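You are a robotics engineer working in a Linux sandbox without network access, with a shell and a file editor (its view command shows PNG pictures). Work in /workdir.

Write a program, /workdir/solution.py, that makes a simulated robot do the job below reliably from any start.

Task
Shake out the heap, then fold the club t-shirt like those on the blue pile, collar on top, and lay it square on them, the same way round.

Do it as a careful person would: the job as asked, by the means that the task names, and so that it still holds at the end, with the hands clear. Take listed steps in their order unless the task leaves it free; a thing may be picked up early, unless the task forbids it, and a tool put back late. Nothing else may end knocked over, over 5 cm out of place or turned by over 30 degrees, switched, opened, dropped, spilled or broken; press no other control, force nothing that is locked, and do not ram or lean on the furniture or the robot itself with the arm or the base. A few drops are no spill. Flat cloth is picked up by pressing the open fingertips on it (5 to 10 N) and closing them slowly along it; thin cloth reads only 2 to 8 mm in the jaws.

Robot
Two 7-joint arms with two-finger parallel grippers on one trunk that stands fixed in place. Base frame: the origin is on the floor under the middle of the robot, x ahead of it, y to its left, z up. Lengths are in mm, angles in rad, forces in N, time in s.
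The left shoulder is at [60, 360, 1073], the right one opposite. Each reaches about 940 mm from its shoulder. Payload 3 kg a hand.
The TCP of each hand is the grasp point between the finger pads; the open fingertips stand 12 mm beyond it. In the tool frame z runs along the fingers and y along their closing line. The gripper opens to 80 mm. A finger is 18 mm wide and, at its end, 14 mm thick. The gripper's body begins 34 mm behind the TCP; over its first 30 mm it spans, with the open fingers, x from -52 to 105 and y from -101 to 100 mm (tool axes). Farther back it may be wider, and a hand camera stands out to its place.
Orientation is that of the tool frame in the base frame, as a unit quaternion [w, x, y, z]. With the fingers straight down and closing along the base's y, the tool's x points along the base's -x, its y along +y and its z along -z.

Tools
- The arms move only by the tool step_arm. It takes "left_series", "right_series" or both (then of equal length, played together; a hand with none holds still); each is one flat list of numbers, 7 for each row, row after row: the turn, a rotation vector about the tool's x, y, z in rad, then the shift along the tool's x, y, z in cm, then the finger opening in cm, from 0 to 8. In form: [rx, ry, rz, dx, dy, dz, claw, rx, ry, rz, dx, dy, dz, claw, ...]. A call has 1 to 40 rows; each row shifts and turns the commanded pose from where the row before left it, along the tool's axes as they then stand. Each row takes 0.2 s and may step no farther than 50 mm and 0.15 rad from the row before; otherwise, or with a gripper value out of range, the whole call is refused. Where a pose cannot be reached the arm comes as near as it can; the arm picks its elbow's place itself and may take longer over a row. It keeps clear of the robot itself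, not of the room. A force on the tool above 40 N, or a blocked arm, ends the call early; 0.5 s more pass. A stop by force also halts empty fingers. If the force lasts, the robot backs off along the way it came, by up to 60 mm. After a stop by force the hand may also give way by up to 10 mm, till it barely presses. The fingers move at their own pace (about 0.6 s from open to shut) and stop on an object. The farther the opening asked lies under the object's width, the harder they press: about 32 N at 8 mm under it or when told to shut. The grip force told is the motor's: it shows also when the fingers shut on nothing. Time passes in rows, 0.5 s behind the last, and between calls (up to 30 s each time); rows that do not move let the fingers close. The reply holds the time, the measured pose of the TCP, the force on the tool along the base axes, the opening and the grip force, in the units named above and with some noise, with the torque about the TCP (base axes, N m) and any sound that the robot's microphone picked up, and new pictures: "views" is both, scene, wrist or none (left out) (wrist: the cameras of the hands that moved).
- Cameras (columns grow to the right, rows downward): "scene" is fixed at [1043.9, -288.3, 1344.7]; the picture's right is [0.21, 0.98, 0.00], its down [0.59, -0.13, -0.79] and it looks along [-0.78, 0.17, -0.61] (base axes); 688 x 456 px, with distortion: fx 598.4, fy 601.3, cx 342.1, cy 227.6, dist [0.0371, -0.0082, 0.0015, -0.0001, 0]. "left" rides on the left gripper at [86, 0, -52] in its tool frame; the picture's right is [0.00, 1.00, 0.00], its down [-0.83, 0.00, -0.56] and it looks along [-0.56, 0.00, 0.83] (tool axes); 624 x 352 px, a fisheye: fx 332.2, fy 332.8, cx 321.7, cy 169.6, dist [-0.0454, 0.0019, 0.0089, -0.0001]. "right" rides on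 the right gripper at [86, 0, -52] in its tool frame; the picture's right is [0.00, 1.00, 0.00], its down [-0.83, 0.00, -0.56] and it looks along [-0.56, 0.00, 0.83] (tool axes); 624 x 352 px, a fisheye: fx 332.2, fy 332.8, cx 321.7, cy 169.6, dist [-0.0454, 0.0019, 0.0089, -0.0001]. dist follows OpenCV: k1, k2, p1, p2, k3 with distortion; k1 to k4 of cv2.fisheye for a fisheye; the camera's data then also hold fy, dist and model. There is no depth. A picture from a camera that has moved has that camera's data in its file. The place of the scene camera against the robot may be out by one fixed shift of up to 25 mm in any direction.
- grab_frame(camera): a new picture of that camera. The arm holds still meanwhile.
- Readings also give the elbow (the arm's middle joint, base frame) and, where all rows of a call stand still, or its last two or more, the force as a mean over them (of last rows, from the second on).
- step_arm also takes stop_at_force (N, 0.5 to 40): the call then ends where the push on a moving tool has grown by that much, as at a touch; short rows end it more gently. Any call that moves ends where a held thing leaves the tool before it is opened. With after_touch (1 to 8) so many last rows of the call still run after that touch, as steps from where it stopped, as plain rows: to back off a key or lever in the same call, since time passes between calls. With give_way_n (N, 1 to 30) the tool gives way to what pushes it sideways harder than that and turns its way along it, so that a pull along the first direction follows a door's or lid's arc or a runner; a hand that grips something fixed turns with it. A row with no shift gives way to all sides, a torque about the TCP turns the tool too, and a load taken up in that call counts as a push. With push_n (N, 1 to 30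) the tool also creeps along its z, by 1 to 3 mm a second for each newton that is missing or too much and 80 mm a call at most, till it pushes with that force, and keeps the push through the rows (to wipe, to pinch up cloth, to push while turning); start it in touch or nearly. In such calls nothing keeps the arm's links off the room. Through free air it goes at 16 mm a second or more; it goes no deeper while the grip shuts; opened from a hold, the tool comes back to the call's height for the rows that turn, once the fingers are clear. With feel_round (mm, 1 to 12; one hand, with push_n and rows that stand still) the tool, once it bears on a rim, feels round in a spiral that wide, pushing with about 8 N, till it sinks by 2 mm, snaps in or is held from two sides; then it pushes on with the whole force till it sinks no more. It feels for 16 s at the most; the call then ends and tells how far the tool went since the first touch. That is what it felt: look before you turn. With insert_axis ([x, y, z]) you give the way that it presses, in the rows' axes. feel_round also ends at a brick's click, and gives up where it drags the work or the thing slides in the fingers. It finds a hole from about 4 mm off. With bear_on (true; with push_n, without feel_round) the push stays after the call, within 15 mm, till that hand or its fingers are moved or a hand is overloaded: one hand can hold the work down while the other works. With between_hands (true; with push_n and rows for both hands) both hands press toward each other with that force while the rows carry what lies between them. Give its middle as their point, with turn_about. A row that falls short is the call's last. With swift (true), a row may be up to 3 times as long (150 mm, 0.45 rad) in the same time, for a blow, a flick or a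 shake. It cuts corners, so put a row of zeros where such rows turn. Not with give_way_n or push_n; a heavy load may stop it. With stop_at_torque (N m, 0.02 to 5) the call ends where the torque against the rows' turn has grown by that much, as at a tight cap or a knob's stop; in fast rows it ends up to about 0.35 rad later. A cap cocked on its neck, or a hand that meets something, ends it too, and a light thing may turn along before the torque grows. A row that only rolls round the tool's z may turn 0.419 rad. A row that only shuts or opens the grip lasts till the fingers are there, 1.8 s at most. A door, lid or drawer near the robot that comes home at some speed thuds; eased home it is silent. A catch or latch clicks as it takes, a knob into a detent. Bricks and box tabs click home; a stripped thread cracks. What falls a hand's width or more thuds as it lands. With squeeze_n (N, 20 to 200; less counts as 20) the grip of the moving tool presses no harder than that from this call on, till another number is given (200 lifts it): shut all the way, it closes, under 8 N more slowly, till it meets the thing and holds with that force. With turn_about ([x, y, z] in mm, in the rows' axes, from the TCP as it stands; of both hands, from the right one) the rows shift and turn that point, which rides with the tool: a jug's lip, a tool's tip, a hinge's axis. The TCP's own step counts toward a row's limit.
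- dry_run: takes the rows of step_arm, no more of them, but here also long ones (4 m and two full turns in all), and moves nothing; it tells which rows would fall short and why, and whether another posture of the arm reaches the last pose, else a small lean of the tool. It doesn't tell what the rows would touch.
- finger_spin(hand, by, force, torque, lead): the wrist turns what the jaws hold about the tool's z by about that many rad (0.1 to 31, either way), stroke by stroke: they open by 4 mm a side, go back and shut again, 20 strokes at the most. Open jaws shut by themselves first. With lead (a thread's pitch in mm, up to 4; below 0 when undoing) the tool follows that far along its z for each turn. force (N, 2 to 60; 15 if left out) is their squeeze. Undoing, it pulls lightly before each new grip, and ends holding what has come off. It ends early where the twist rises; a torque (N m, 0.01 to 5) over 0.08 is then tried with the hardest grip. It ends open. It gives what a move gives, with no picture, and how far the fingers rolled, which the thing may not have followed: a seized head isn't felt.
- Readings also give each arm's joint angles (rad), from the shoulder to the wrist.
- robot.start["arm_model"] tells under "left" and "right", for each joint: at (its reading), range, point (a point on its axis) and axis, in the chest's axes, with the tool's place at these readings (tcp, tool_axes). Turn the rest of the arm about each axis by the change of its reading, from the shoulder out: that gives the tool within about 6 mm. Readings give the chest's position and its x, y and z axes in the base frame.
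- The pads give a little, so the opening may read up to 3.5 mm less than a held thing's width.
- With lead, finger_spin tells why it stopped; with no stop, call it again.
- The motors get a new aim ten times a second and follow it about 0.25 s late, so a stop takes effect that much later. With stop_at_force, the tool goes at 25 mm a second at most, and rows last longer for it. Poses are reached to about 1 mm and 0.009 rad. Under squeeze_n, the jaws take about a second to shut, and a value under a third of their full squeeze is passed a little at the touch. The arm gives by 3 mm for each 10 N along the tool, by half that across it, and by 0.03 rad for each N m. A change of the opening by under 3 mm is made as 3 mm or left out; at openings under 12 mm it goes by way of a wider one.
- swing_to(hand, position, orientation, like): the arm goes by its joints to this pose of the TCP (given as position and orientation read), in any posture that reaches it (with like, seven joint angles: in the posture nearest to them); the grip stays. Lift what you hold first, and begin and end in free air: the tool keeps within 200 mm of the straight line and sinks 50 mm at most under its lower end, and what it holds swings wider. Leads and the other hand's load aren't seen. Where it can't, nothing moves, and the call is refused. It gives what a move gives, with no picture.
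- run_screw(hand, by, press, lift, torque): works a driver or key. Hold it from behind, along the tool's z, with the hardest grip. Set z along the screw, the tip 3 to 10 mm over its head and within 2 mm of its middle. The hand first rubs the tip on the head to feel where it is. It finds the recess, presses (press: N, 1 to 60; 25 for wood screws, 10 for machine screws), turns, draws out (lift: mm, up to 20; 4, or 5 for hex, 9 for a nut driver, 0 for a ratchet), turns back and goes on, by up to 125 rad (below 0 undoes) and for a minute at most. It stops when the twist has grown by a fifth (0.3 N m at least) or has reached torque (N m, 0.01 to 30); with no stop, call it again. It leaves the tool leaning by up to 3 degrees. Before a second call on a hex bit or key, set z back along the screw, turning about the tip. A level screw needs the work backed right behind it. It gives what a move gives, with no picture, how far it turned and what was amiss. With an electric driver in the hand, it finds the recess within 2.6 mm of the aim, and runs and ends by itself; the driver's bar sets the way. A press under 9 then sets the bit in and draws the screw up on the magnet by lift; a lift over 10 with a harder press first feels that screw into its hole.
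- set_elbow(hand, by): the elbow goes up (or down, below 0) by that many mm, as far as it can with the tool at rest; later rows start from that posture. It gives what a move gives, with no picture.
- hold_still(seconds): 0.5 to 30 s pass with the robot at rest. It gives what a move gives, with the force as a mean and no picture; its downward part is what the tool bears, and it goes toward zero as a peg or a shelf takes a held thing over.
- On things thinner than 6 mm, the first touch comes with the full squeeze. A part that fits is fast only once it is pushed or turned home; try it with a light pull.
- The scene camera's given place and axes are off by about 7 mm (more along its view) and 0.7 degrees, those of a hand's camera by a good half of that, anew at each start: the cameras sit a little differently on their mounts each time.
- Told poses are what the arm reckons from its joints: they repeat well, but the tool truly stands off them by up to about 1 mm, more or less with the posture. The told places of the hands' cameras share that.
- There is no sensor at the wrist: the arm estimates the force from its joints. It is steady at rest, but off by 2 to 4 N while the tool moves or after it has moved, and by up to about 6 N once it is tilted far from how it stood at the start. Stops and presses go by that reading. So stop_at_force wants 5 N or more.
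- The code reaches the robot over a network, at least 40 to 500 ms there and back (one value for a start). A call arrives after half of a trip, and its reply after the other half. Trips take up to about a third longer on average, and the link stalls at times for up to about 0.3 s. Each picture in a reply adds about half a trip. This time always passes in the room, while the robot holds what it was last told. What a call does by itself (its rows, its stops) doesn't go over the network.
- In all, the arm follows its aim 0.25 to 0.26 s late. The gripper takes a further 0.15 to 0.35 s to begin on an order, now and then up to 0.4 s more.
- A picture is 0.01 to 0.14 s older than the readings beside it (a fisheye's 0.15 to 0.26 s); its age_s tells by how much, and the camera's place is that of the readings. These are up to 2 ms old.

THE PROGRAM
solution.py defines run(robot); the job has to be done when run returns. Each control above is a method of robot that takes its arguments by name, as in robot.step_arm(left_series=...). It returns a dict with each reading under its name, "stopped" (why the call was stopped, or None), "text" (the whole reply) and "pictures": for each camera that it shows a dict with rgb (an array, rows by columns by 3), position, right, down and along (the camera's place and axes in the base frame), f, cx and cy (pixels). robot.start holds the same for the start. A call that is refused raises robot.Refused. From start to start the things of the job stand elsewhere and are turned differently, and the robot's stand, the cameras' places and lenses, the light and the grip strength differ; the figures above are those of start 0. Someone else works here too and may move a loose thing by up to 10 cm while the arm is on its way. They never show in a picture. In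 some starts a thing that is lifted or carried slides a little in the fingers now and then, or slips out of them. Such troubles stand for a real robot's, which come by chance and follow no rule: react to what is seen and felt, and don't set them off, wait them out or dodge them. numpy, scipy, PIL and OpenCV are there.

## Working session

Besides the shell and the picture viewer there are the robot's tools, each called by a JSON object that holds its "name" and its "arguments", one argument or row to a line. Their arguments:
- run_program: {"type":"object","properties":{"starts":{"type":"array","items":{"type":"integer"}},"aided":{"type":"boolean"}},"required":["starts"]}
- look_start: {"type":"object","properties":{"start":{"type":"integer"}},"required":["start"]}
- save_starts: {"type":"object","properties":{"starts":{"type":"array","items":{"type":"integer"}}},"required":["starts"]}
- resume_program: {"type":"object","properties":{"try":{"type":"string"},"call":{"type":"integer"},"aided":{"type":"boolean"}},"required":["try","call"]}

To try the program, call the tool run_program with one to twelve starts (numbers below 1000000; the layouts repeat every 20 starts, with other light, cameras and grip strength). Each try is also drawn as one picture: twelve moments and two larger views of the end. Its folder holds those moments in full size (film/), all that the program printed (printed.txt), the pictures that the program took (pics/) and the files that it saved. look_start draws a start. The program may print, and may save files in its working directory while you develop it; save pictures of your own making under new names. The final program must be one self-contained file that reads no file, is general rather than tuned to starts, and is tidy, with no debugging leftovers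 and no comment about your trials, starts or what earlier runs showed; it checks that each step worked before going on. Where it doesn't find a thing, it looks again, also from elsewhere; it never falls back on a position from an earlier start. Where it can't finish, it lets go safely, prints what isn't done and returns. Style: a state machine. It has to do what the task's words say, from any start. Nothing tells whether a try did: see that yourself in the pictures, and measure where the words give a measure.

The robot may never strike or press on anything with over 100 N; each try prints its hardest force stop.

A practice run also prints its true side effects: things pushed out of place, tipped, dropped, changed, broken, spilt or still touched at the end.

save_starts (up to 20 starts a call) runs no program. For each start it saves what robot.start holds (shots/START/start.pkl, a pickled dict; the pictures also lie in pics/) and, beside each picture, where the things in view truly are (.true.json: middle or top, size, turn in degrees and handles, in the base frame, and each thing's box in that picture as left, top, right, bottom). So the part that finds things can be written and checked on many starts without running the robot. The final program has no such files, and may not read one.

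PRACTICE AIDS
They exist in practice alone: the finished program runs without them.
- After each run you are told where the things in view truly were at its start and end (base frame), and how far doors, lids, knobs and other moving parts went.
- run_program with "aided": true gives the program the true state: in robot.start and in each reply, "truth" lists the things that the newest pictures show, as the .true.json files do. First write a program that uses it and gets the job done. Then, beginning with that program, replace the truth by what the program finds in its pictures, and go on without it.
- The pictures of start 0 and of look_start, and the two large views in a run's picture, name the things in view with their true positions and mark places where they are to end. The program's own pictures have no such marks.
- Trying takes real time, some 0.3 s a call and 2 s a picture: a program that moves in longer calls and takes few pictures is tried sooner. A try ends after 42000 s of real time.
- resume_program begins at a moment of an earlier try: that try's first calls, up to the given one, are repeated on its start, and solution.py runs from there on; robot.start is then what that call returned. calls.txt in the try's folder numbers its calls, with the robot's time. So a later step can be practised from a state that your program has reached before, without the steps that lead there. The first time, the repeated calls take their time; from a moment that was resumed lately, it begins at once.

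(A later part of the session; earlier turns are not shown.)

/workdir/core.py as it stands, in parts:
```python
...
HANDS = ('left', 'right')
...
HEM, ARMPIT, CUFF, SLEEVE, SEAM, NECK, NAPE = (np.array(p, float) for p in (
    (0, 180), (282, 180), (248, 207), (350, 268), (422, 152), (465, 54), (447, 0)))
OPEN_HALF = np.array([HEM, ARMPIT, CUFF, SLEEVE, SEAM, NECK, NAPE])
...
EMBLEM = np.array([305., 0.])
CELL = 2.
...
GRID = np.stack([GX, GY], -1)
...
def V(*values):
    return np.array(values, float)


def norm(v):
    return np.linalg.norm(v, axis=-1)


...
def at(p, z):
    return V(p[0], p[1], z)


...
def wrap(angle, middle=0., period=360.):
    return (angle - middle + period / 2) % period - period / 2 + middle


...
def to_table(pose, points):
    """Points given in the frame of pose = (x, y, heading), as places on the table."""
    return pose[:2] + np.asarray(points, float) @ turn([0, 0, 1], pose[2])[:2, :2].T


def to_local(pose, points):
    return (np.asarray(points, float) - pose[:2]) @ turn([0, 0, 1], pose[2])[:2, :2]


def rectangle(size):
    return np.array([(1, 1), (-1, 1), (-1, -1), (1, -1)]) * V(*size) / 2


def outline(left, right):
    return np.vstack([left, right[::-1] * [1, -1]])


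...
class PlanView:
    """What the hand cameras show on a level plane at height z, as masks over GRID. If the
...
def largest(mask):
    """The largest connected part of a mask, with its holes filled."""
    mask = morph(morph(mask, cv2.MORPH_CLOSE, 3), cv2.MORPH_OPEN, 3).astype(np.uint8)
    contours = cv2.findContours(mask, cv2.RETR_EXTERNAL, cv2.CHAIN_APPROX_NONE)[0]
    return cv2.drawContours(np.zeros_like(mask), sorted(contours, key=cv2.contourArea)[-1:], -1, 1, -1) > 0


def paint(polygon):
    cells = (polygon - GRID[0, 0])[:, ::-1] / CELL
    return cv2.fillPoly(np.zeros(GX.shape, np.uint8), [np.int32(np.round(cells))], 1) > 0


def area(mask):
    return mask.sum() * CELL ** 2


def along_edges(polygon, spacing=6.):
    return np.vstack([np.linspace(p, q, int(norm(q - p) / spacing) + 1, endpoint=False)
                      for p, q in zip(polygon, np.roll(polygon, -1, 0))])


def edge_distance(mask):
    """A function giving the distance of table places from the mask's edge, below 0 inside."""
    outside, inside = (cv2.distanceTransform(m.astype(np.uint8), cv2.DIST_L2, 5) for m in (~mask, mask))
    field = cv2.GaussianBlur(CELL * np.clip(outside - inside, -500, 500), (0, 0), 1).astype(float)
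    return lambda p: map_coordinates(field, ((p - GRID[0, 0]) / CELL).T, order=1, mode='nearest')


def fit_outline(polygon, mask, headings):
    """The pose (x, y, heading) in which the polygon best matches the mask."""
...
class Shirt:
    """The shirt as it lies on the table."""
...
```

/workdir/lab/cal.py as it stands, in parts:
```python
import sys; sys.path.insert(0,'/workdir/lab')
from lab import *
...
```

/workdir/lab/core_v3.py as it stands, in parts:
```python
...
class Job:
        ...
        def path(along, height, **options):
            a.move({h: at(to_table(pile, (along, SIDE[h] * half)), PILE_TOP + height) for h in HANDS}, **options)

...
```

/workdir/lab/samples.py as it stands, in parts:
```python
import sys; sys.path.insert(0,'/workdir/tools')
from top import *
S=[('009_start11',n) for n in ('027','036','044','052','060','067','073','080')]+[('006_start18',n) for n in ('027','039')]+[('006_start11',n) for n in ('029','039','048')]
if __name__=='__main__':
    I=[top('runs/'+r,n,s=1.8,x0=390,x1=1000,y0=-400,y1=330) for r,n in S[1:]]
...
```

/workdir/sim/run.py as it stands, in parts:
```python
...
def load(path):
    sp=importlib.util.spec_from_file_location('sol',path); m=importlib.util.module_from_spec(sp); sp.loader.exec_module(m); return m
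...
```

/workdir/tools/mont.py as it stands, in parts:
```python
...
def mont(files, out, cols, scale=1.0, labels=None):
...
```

View /workdir/view/a.png

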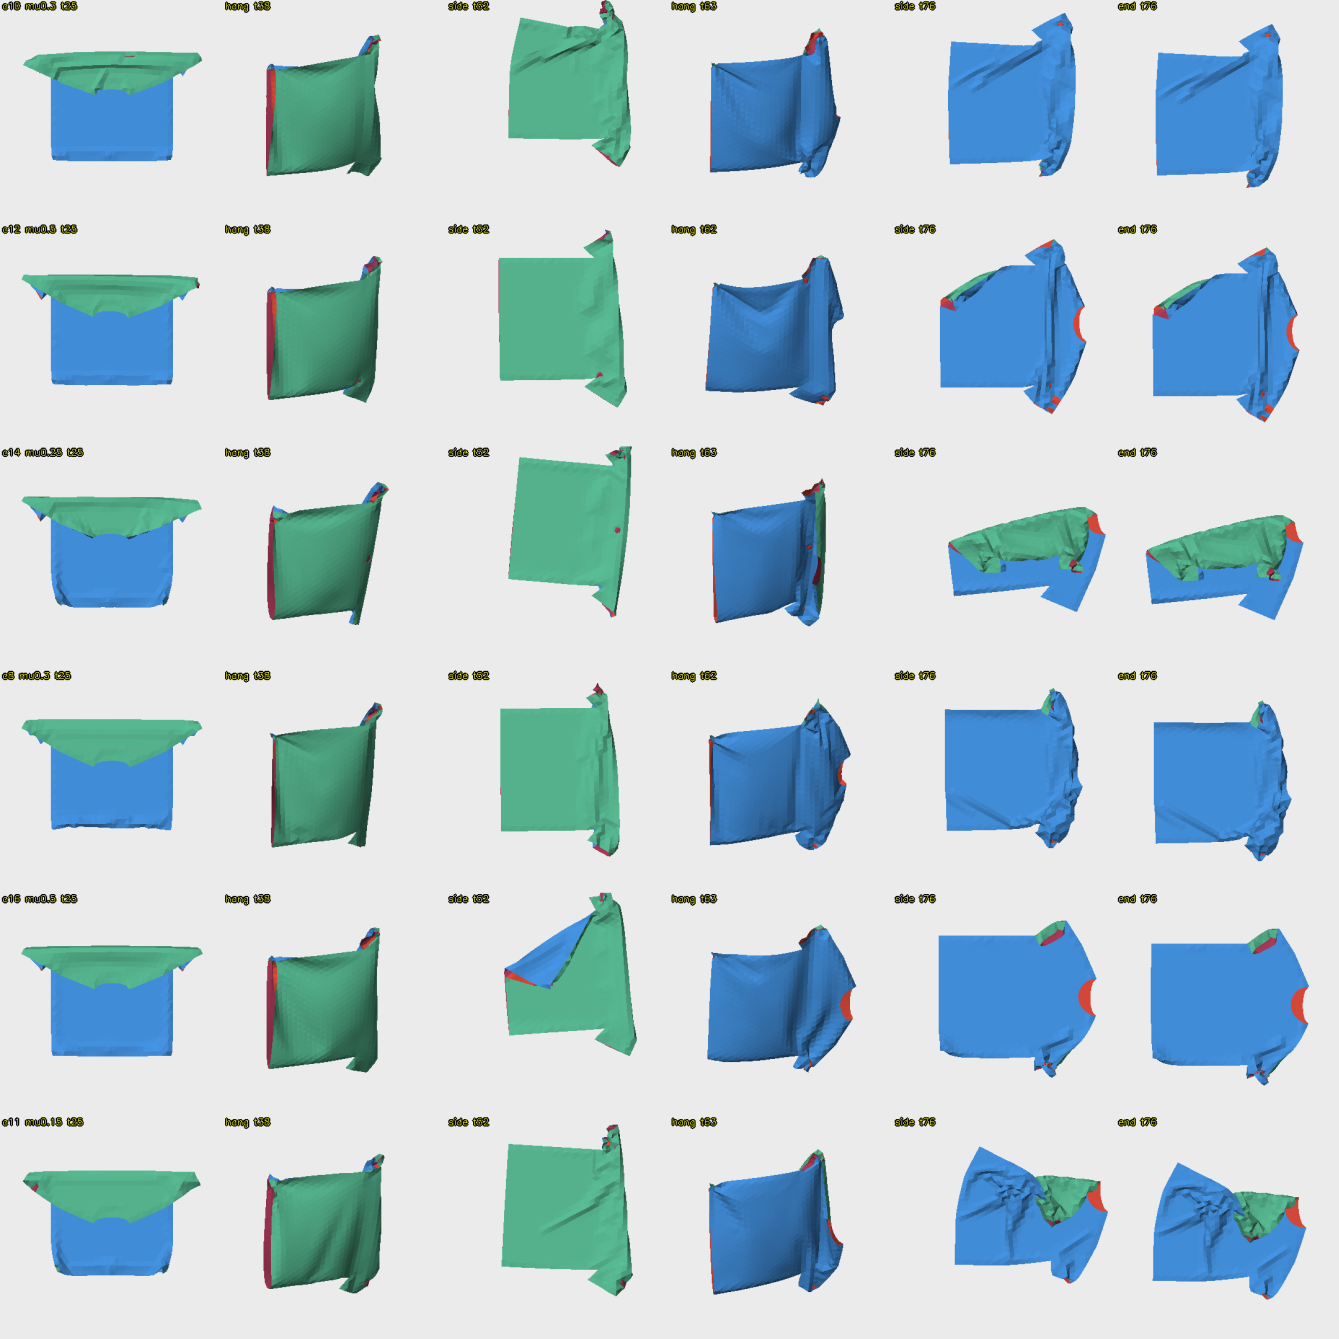

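```bash
cd /workdir; python3 - <<'E'
import json,glob,sys,numpy as np,cv2
sys.path.insert(0,'tools'); from geo import *; from mont import mont
ims=[];lab=[]
for s in range(20):
    T={}
    for c in ('scene','left','right'):
        d=json.load(open(f'shots/{s}/pics/000_{c}.true.json'))
        for t in d['things']: T[(t['name'],tuple(t['centre']))]=t
    c=load(f'shots/{s}/pics/000_left.png'); 
    print(s,np.round(c['position']),round(c['f']),round(c['cx']),round(c['cy']),[(k[0],k[1]) for k in T if k[0] not in('parts box','folded club t-shirt','club t-shirt')])
    if s<12: ims.append(c['rgb'][...,::-1]); lab.append(str(s))
mont(ims,'view/a.png',3,.85,lab)
E
```

```text
0 [ 440.   31. 1084.] 332 322 170 [('shirt board', (636.0, 106.0, 747.0))]
1 [ 589.  122. 1145.] 332 322 170 [('shirt board', (654.0, 132.0, 747.0))]
2 [ 320.   56. 1108.] 332 322 170 [('shirt board', (599.0, 204.0, 747.0))]
3 [ 396.   43. 1082.] 332 322 170 [('shirt board', (664.0, 134.0, 747.0))]
4 [ 394.   66. 1072.] 332 322 170 [('shirt board', (682.0, 141.0, 747.0))]
5 [ 319.   63. 1152.] 332 322 170 [('shirt board', (646.0, 167.0, 747.0))]
6 [ 525.   11. 1154.] 332 322 170 [('shirt board', (634.0, 83.0, 747.0))]
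7 [ 398.  -16. 1131.] 332 322 170 [('shirt board', (678.0, 193.0, 747.0))]
8 [ 323.   40. 1154.] 332 322 170 []
9 [ 394.   77. 1075.] 332 322 170 [('shirt board', (649.0, 134.0, 747.0))]
10 [ 437.   15. 1167.] 332 322 170 [('shirt board', (679.0, 128.0, 747.0))]
11 [ 395.   65. 1074.] 332 322 170 [('shirt board', (654.0, 216.0, 747.0))]
12 [ 322.   47. 1103.] 332 322 170 [('shirt board', (655.0, 124.0, 747.0))]
13 [ 485.   11. 1127.] 332 322 170 [('shirt board', (614.0, 174.0, 747.0))]
14 [ 320.   62. 1107.] 332 322 170 [('shirt board', (641.0, 111.0, 747.0))]
15 [ 549.   13. 1145.] 332 322 170 [('shirt board', (635.0, 88.0, 747.0))]
16 [ 397.   48. 1078.] 332 322 170 [('shirt board', (633.0, 97.0, 747.0))]
17 [ 397.   49. 1087.] 332 322 170 [('shirt board', (630.0, 125.0, 747.0))]
18 [ 399.   22. 1137.] 332 322 170 [('shirt board', (645.0, 225.0, 747.0))]
19 [ 393.   78. 1076.] 332 322 170 [('shirt board', (676.0, 178.0, 747.0))]
```

View /workdir/view/a.png

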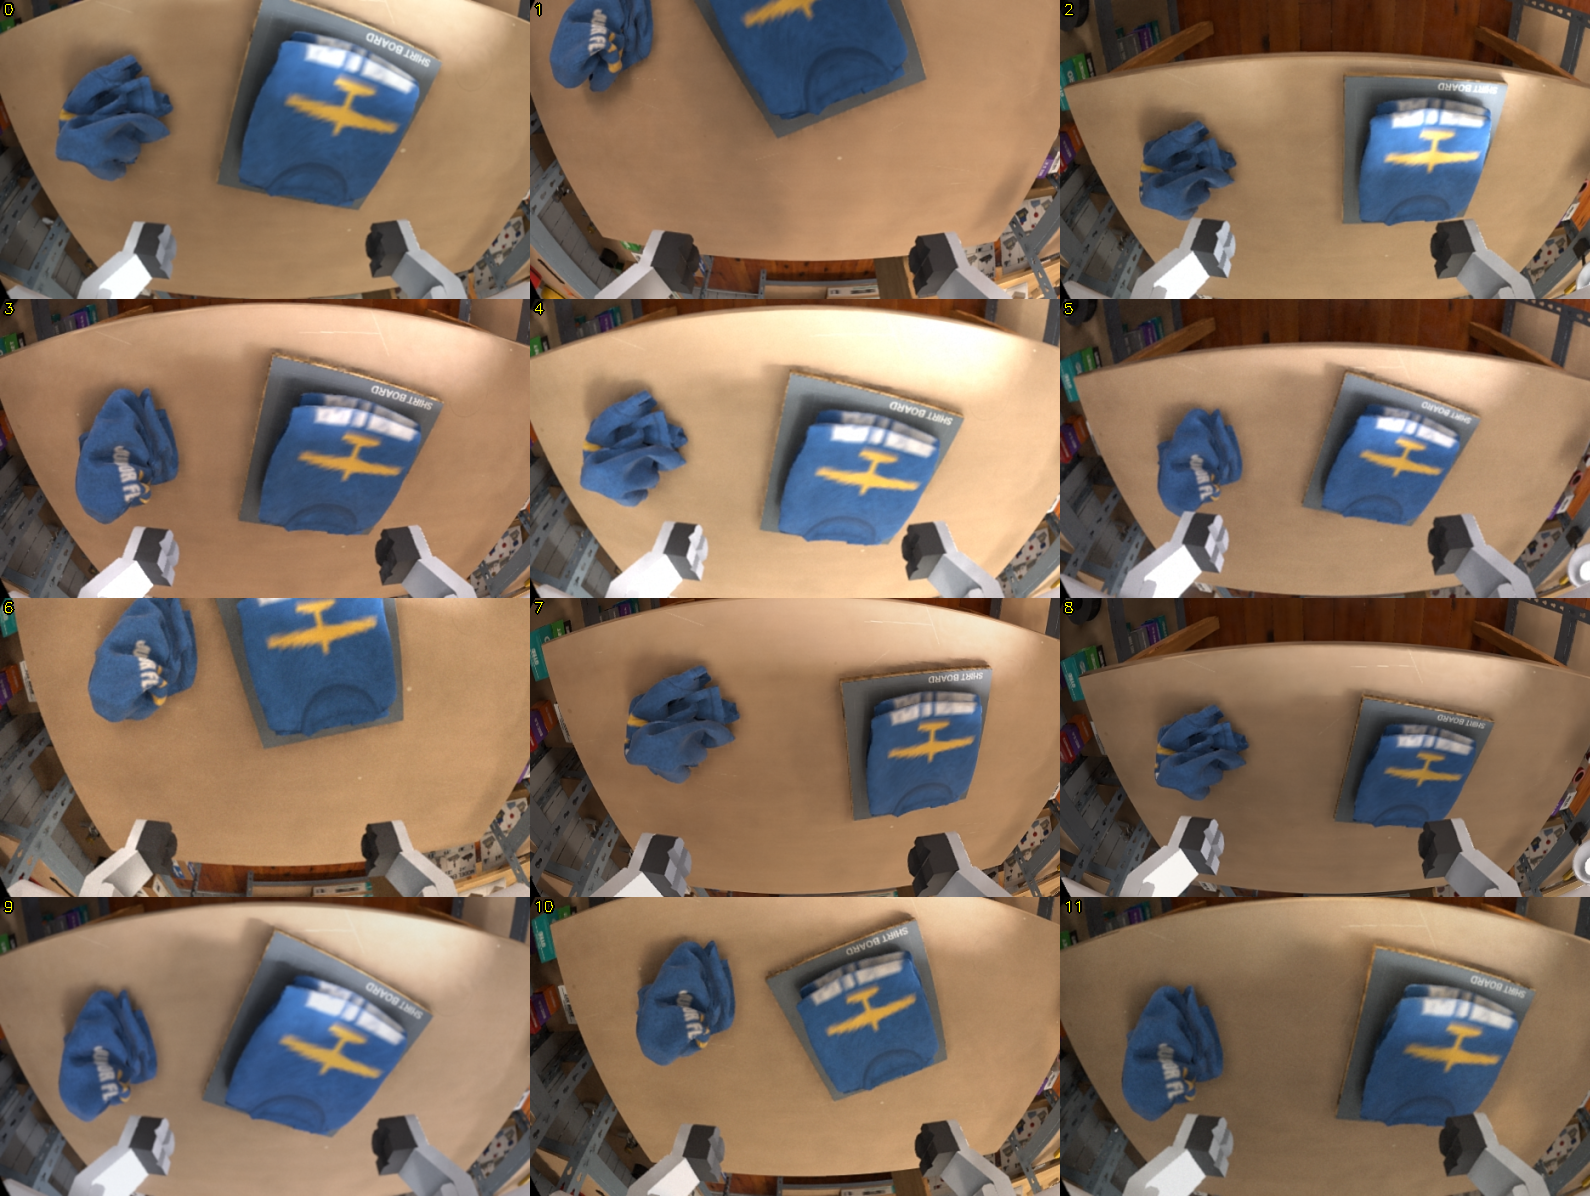

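```bash
cd /workdir; cat > lab/bias.py <<'E'
import json,glob,sys,numpy as np,cv2
sys.path[:0]=['tools','.']; from geo import load,project as proj; from mont import mont
import core as m
def edge(c):
    xs=np.arange(380,480,.5); out=[]
    for y in np.arange(c['position'][1]-120,c['position'][1]+121,20):
        if not -480<y<700: continue
        uv=proj(c,np.c_[xs,np.full_like(xs,y),np.full_like(xs,740)]).astype(np.float32)
        if uv[:,1].min()<2: continue
        g=cv2.remap(c['rgb'].astype(np.float32),uv[None,:,0],uv[None,:,1],1)[0,:,1]; d=np.gradient(cv2.GaussianBlur(g,(0,0),2).ravel()); out.append(xs[d.argmax()])
    return np.median(out) if out else np.nan
for s in range(20):
    T={t['name']:t for c in('scene','left','right') for t in json.load(open(f'shots/{s}/pics/000_{c}.true.json'))['things']}
    c=load(f'shots/{s}/pics/000_left.png'); r=load(f'shots/{s}/pics/000_right.png'); v=m.PlanView([c],755)
    b=m.fit_outline(m.rectangle((292,252)),v.covered,range(-90,90,10)); B=T.get('shirt board')
    print(s,'edge',edge(c),edge(r),'board err',B and np.round(b-[*B['centre'][:2],B['yaw']+90]))
for run,ns in(('009_start11',('001','004','007','010','013','016','019','020','052')),('009_start18',('001','002','003'))):
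    for n in ns:
        try: c=load(f'runs/{run}/pics/{n}_left.png'); r=load(f'runs/{run}/pics/{n}_right.png')
        except: continue
        v=m.PlanView([c],755); print(run,n,edge(c),edge(r),np.round(m.fit_outline(m.rectangle((292,252)),v.covered,range(-90,90,10))))
E
python3 lab/bias.py; grep -E "board|#" runs/009_start11/printed.txt | head -24 | cut -c1-200; head -5 runs/009_start18/printed.txt
```

```text
0 edge nan 422.0 board err [-3. -4.  0.]
1 edge nan 415.5 board err [ 10.  24. -90.]
2 edge 421.5 nan board err [-1. -3. -1.]
3 edge nan 418.5 board err [ 0.  3. -0.]
4 edge nan 420.0 board err [-0.  2.  0.]
5 edge 419.0 415.0 board err [-4. -6. -1.]
6 edge nan nan board err [ 17.  22. -90.]
7 edge nan 421.5 board err [-5. -4.  1.]
8 edge 423.0 416.5 board err None
9 edge nan nan board err [-1.  0.  0.]
10 edge nan 423.5 board err [ 1.  4. -0.]
11 edge nan 417.0 board err [-9.  2. -0.]
12 edge 421.5 nan board err [ 0. -3. -1.]
13 edge nan nan board err [-4.  3.  0.]
14 edge 423.0 nan board err [ 0. -4. -0.]
15 edge nan nan board err [ 29.  22. -90.]
16 edge nan 420.5 board err [6. 7. 0.]
17 edge nan 426.0 board err [-2.  4.  0.]
18 edge nan 434.5 board err [ 5. -5. -1.]
19 edge nan nan board err [ 2. -6.  0.]
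009_start11 001 nan 422.0 [642. 213.  -9.]
009_start11 004 nan 422.75 [652. 460.   7.]
009_start11 007 nan 422.0 [651. 474.   4.]
009_start11 010 nan 422.5 [651. 475.   4.]
009_start11 013 nan 421.5 [652. 474.   4.]
009_start11 016 nan 423.0 [651. 474.   4.]
009_start11 019 nan 422.5 [651. 474.   4.]
009_start11 020 nan nan [649. 476.   4.]
009_start11 052 nan nan [650. 477.   4.]
009_start18 001 nan 427.5 [650. 220.  12.]
009_start18 002 nan 429.5 [649. 220.  12.]
009_start18 003 nan 430.0 [649. 221.  12.]
 #1 look n8 2+0.9 l[549,150,1213]e1 g80.1 q0.1,1.7 r[510,-190,1213]e1 g80.1 q0.1,1.6 
  board [642. 213.  -9.] []
 #2 push n36 11+1.4 l[682,308,930]e1 g80.1 q-0.4,1.1 r[400,-370,1120]e1 g80.1 q0.0,1.3 
 #3 look n12 15+1.1 l[555,464,1213]e1 g80.1 q-0.0,1.7 r[510,-190,1213]e1 g80.1 q0.1,1.6 
  board [651. 459.   7.] []
 #4 push n27 21+1.4 l[591,315,931]e1 g80.1 q-0.5,0.9 r[400,-370,1120]e1 g80.1 q0.1,1.3 
 #5 look n12 25+1.1 l[559,477,1213]e0 g80.1 q-0.0,1.7 r[510,-189,1213]e1 g80.1 q0.1,1.6 
  board [649. 473.   4.] []
 #6 push n28 30+-1.0 l[662,599,975]e62 g80.1 q0.5,1.3 r[400,-370,1120]e1 g80.1 q0.1,1.3 in row 16 (left hand): the force on the tool passed its limit 
 #7 look n15 34+1.0 l[559,474,1213]e1 g80.1 q-0.0,1.7 r[508,-190,1213]e2 g80.1 q0.1,1.6 
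  board [650. 474.   4.] []
 #8 push n28 38+-1.0 l[663,599,977]e63 g80.1 q0.4,1.3 r[399,-369,1120]e1 g80.1 q0.0,1.3 in row 16 (left hand): the force on the tool passed its limit 
 #9 look n14 42+0.9 l[562,474,1213]e3 g80.1 q-0.0,1.7 r[509,-190,1213]e1 g80.1 q0.1,1.6 
  board [650. 473.   4.] []
 #10 push n28 46+-1.0 l[670,597,980]e71 g80.1 q0.4,1.3 r[400,-370,1119]e1 g80.1 q0.0,1.3 in row 16 (left hand): the force on the tool passed its limit 
 #11 look n14 50+0.9 l[561,474,1214]e2 g80.1 q-0.0,1.7 r[510,-189,1213]e1 g80.1 q0.1,1.6 
  board [649. 473.   4.] []
 #12 push n28 55+-0.9 l[662,598,976]e62 g80.1 q0.4,1.3 r[400,-370,1121]e1 g80.1 q0.0,1.2 in row 16 (left hand): the force on the tool passed its limit 
 #13 look n15 59+0.9 l[561,474,1214]e3 g80.1 q-0.0,1.7 r[509,-189,1213]e1 g80.1 q0.1,1.6 
  board [649. 474.   4.] []
 #14 look n10 62+1.4 l[552,70,1214]e3 g80.1 q0.1,1.7 r[549,-189,1213]e1 g80.1 q0.1,1.6 
 #15 shake_out n13 68+3.7 l[401,370,1122]e3 g80.1 q-0.0,1.3 r[629,-211,872]e1 g4.2 q-0.1,0.7 
 #16 shake_out n11 72+1.7 r[629,60,1241]e1 g4.2 q-0.2,1.5 
 #17 shake n9 76+1.5 r[628,60,1241]e2 g4.2 q-0.2,1.4 
 #1 look n8 2+0.7 l[550,150,1212]e0 g79.9 q0.1,1.7 r[509,-189,1213]e1 g79.9 q0.1,1.6 
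 #2 look n2 4+1.3 l[550,150,1212]e0 g79.9 q0.1,1.7 r[509,-190,1213]e0 g79.9 q0.1,1.6 
 #3 look n5 6+1.5 l[549,301,1213]e1 g79.9 q0.0,1.6 r[509,-190,1213]e0 g79.9 q0.1,1.6 
 #4 look n7 10+1.6 l[549,30,1213]e0 g79.9 q0.1,1.7 r[510,-270,1212]e0 g79.9 q0.1,1.6 
 #5 look n4 12+1.5 l[630,150,1213]e0 g79.9 q0.1,1.8 r[510,-190,1213]e0 g79.9 q0.1,1.6 
```

```bash
cd /workdir
cat > lab/est.py <<'E'
import sys,time; sys.path[:0]=['/workdir','/workdir/tools','/workdir/lab']
from core import *
OUTLINE = outline(OPEN_HALF, OPEN_HALF)
def edge_points(polygon, spacing=6.):
    points = along_edges(polygon, spacing)
    way = np.roll(points, -1, 0) - points
    return points + way / 2, way[:, ::-1] * (-1, 1) / norm(way)[:, None]
EDGE, OUTWARD = edge_points(OUTLINE)
def turned(angle, v): return to_table(V(0, 0, angle), v)
def weight(angle):
    return np.interp(turned(angle, OUTWARD)[:, 0], (-0.9, -0.6), (0.4, 1))
def guesses(mask):
    coarse, half = 3 * CELL, 54
    small = np.pad(cv2.resize(mask.astype(np.float32), None, fx=1 / 3, fy=1 / 3, interpolation=cv2.INTER_AREA), half)
    middle, found = V(220, 0), []
    for angle in range(0, 360, 5):
        kernel = np.zeros((2 * half + 1,) * 2, np.float32)
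        cv2.fillPoly(kernel, [np.int32(np.round(turned(angle, OUTLINE - middle)[:, ::-1] / coarse + half))], coarse ** 2 / LAM)
        for side in (1, -1):
            cells = np.int32(np.round(turned(angle, EDGE - middle - side * 8 * OUTWARD) / coarse + half))
            np.add.at(kernel, tuple(cells.T), side * 6 * weight(angle))
        _, score, _, (column, row) = cv2.minMaxLoc(cv2.matchTemplate(small, kernel, cv2.TM_CCORR))
        place = GRID[0, 0] + coarse * V(row, column) + CELL
        found.append((score, V(*(place - turned(angle, middle)), angle)))
    peaks = [f for k, f in enumerate(found) if f[0] >= max(found[k - 1][0], found[(k + 1) % len(found)][0])]
    return [pose for _, pose in sorted(peaks, key=lambda f: -f[0])[:8]]
LAM = 60
def matched(distance, pose, slack=9):
    p, n = to_table(pose, EDGE), turned(pose[2], OUTWARD)
    return np.clip(1.6 - np.abs(distance(p)) / slack, 0, 1) * np.clip((distance(p + 6 * n) - distance(p - 6 * n) - 8.5) / 2, 0, 1)
def locate(sh):
    distance, fits = edge_distance(sh.mask), []
    for pose in guesses(sh.mask):
        for slack in (14, 9):
            w = matched(distance, pose, slack) * weight(pose[2]); start = pose
            pose = least_squares(lambda q: np.r_[w * distance(to_table(q, EDGE)), 0.3 * (q - start)], pose, loss='soft_l1', f_scale=3., max_nfev=10).x
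        m = matched(distance, pose)
        score = 6 * m @ weight(pose[2]) - area(sh.mask & ~paint(to_table(pose, EDGE + 10 * OUTWARD))) / LAM
        if sh.face_up: score += np.interp(norm(to_local(pose, sh.emblem) - EMBLEM), (30, 90), (200, 0))
        fits.append((score, pose, m))
    return sorted(fits, key=lambda f: -f[0])
if __name__=='__main__':
    from samples import S, top, mont, load; import os
    I=[];N=[]
    for r,n in S[1:]:
        C=[load(f'runs/{r}/pics/{n}_{h}.png') for h in HANDS if os.path.exists(f'runs/{r}/pics/{n}_{h}.png')]
        v=PlanView(C,745,V(650,474,4) if '009' in r else V(650,480,0)); sh=Shirt(largest(v.blue),v); t=time.time(); F=locate(sh); t=time.time()-t
        im=top('runs/'+r,n,s=1.8,x0=390,x1=1000,y0=-400,y1=330); px=lambda p:np.int32((V(330,1000)-p[...,::-1])/1.8)
        F2=[f for f in F if abs(wrap(f[1][2]-F[0][1][2]))>25]
        cv2.polylines(im,[px(to_table(F2[0][1],OUTLINE))],True,(120,120,120),1)
        for p,k in zip(px(to_table(F[0][1],EDGE)),F[0][2]): cv2.circle(im,tuple(map(int,p)),1,(0,255,0) if k>.5 else (0,0,255),-1)
        I.append(im); N.append(f'{n} {F[0][0]:.0f} / {F2[0][0]:.0f} s{sh.share:.2f} {t:.1f}s')
    mont(I,'view/a.png',4,1,N)
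E
python3 lab/est.py
```

```text
/workdir/lab/est.py:7: RuntimeWarning: invalid value encountered in divide
  return points + way / 2, way[:, ::-1] * (-1, 1) / norm(way)[:, None]
/workdir/lab/est.py:20: RuntimeWarning: invalid value encountered in cast
  cells = np.int32(np.round(turned(angle, EDGE - middle - side * 8 * OUTWARD) / coarse + half))
Traceback (most recent call last):
  File "/workdir/lab/est.py", line 47, in <module>
    v=PlanView(C,745,V(650,474,4) if '009' in r else V(650,480,0)); sh=Shirt(largest(v.blue),v); t=time.time(); F=locate(sh); t=time.time()-t
                                                                                                                  ~~~~~~^^^^
  File "/workdir/lab/est.py", line 33, in locate
    for pose in guesses(sh.mask):
                ~~~~~~~^^^^^^^^^
  File "/workdir/lab/est.py", line 21, in guesses
    np.add.at(kernel, tuple(cells.T), side * 6 * weight(angle))
    ~~~~~~~~~^^^^^^^^^^^^^^^^^^^^^^^^^^^^^^^^^^^^^^^^^^^^^^^^^^
IndexError: index -2147483648 is out of bounds for axis 0 with size 109
```

View /workdir/view/a.png

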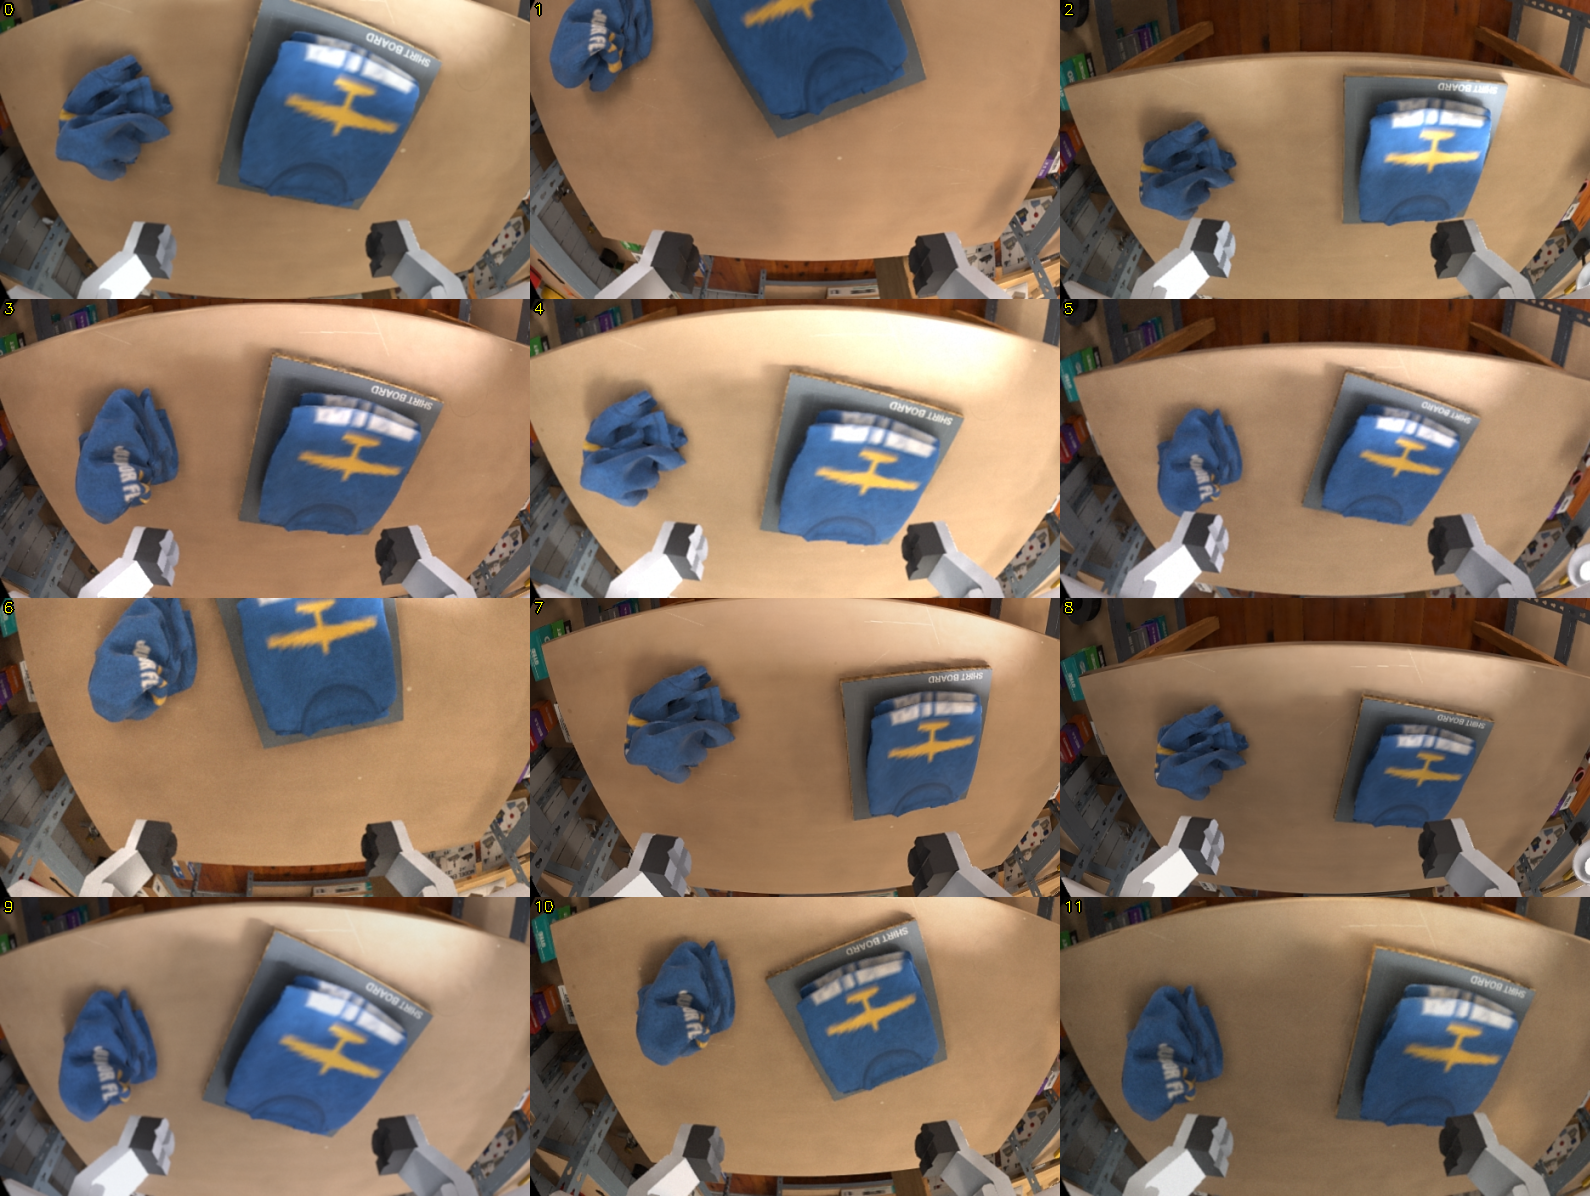

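```bash
cd /workdir; sed -i 's/^OUTLINE = .*/OUTLINE = np.vstack([OPEN_HALF, OPEN_HALF[-2::-1] * (1, -1)])/' lab/est.py; python3 lab/est.py && python3 -c "
import sys; sys.path.insert(0,'lab'); from est import *; print(EDGE[3],OUTWARD[3])"
```

```text
[ 20.5625 180.    ] [-0.  1.]
```

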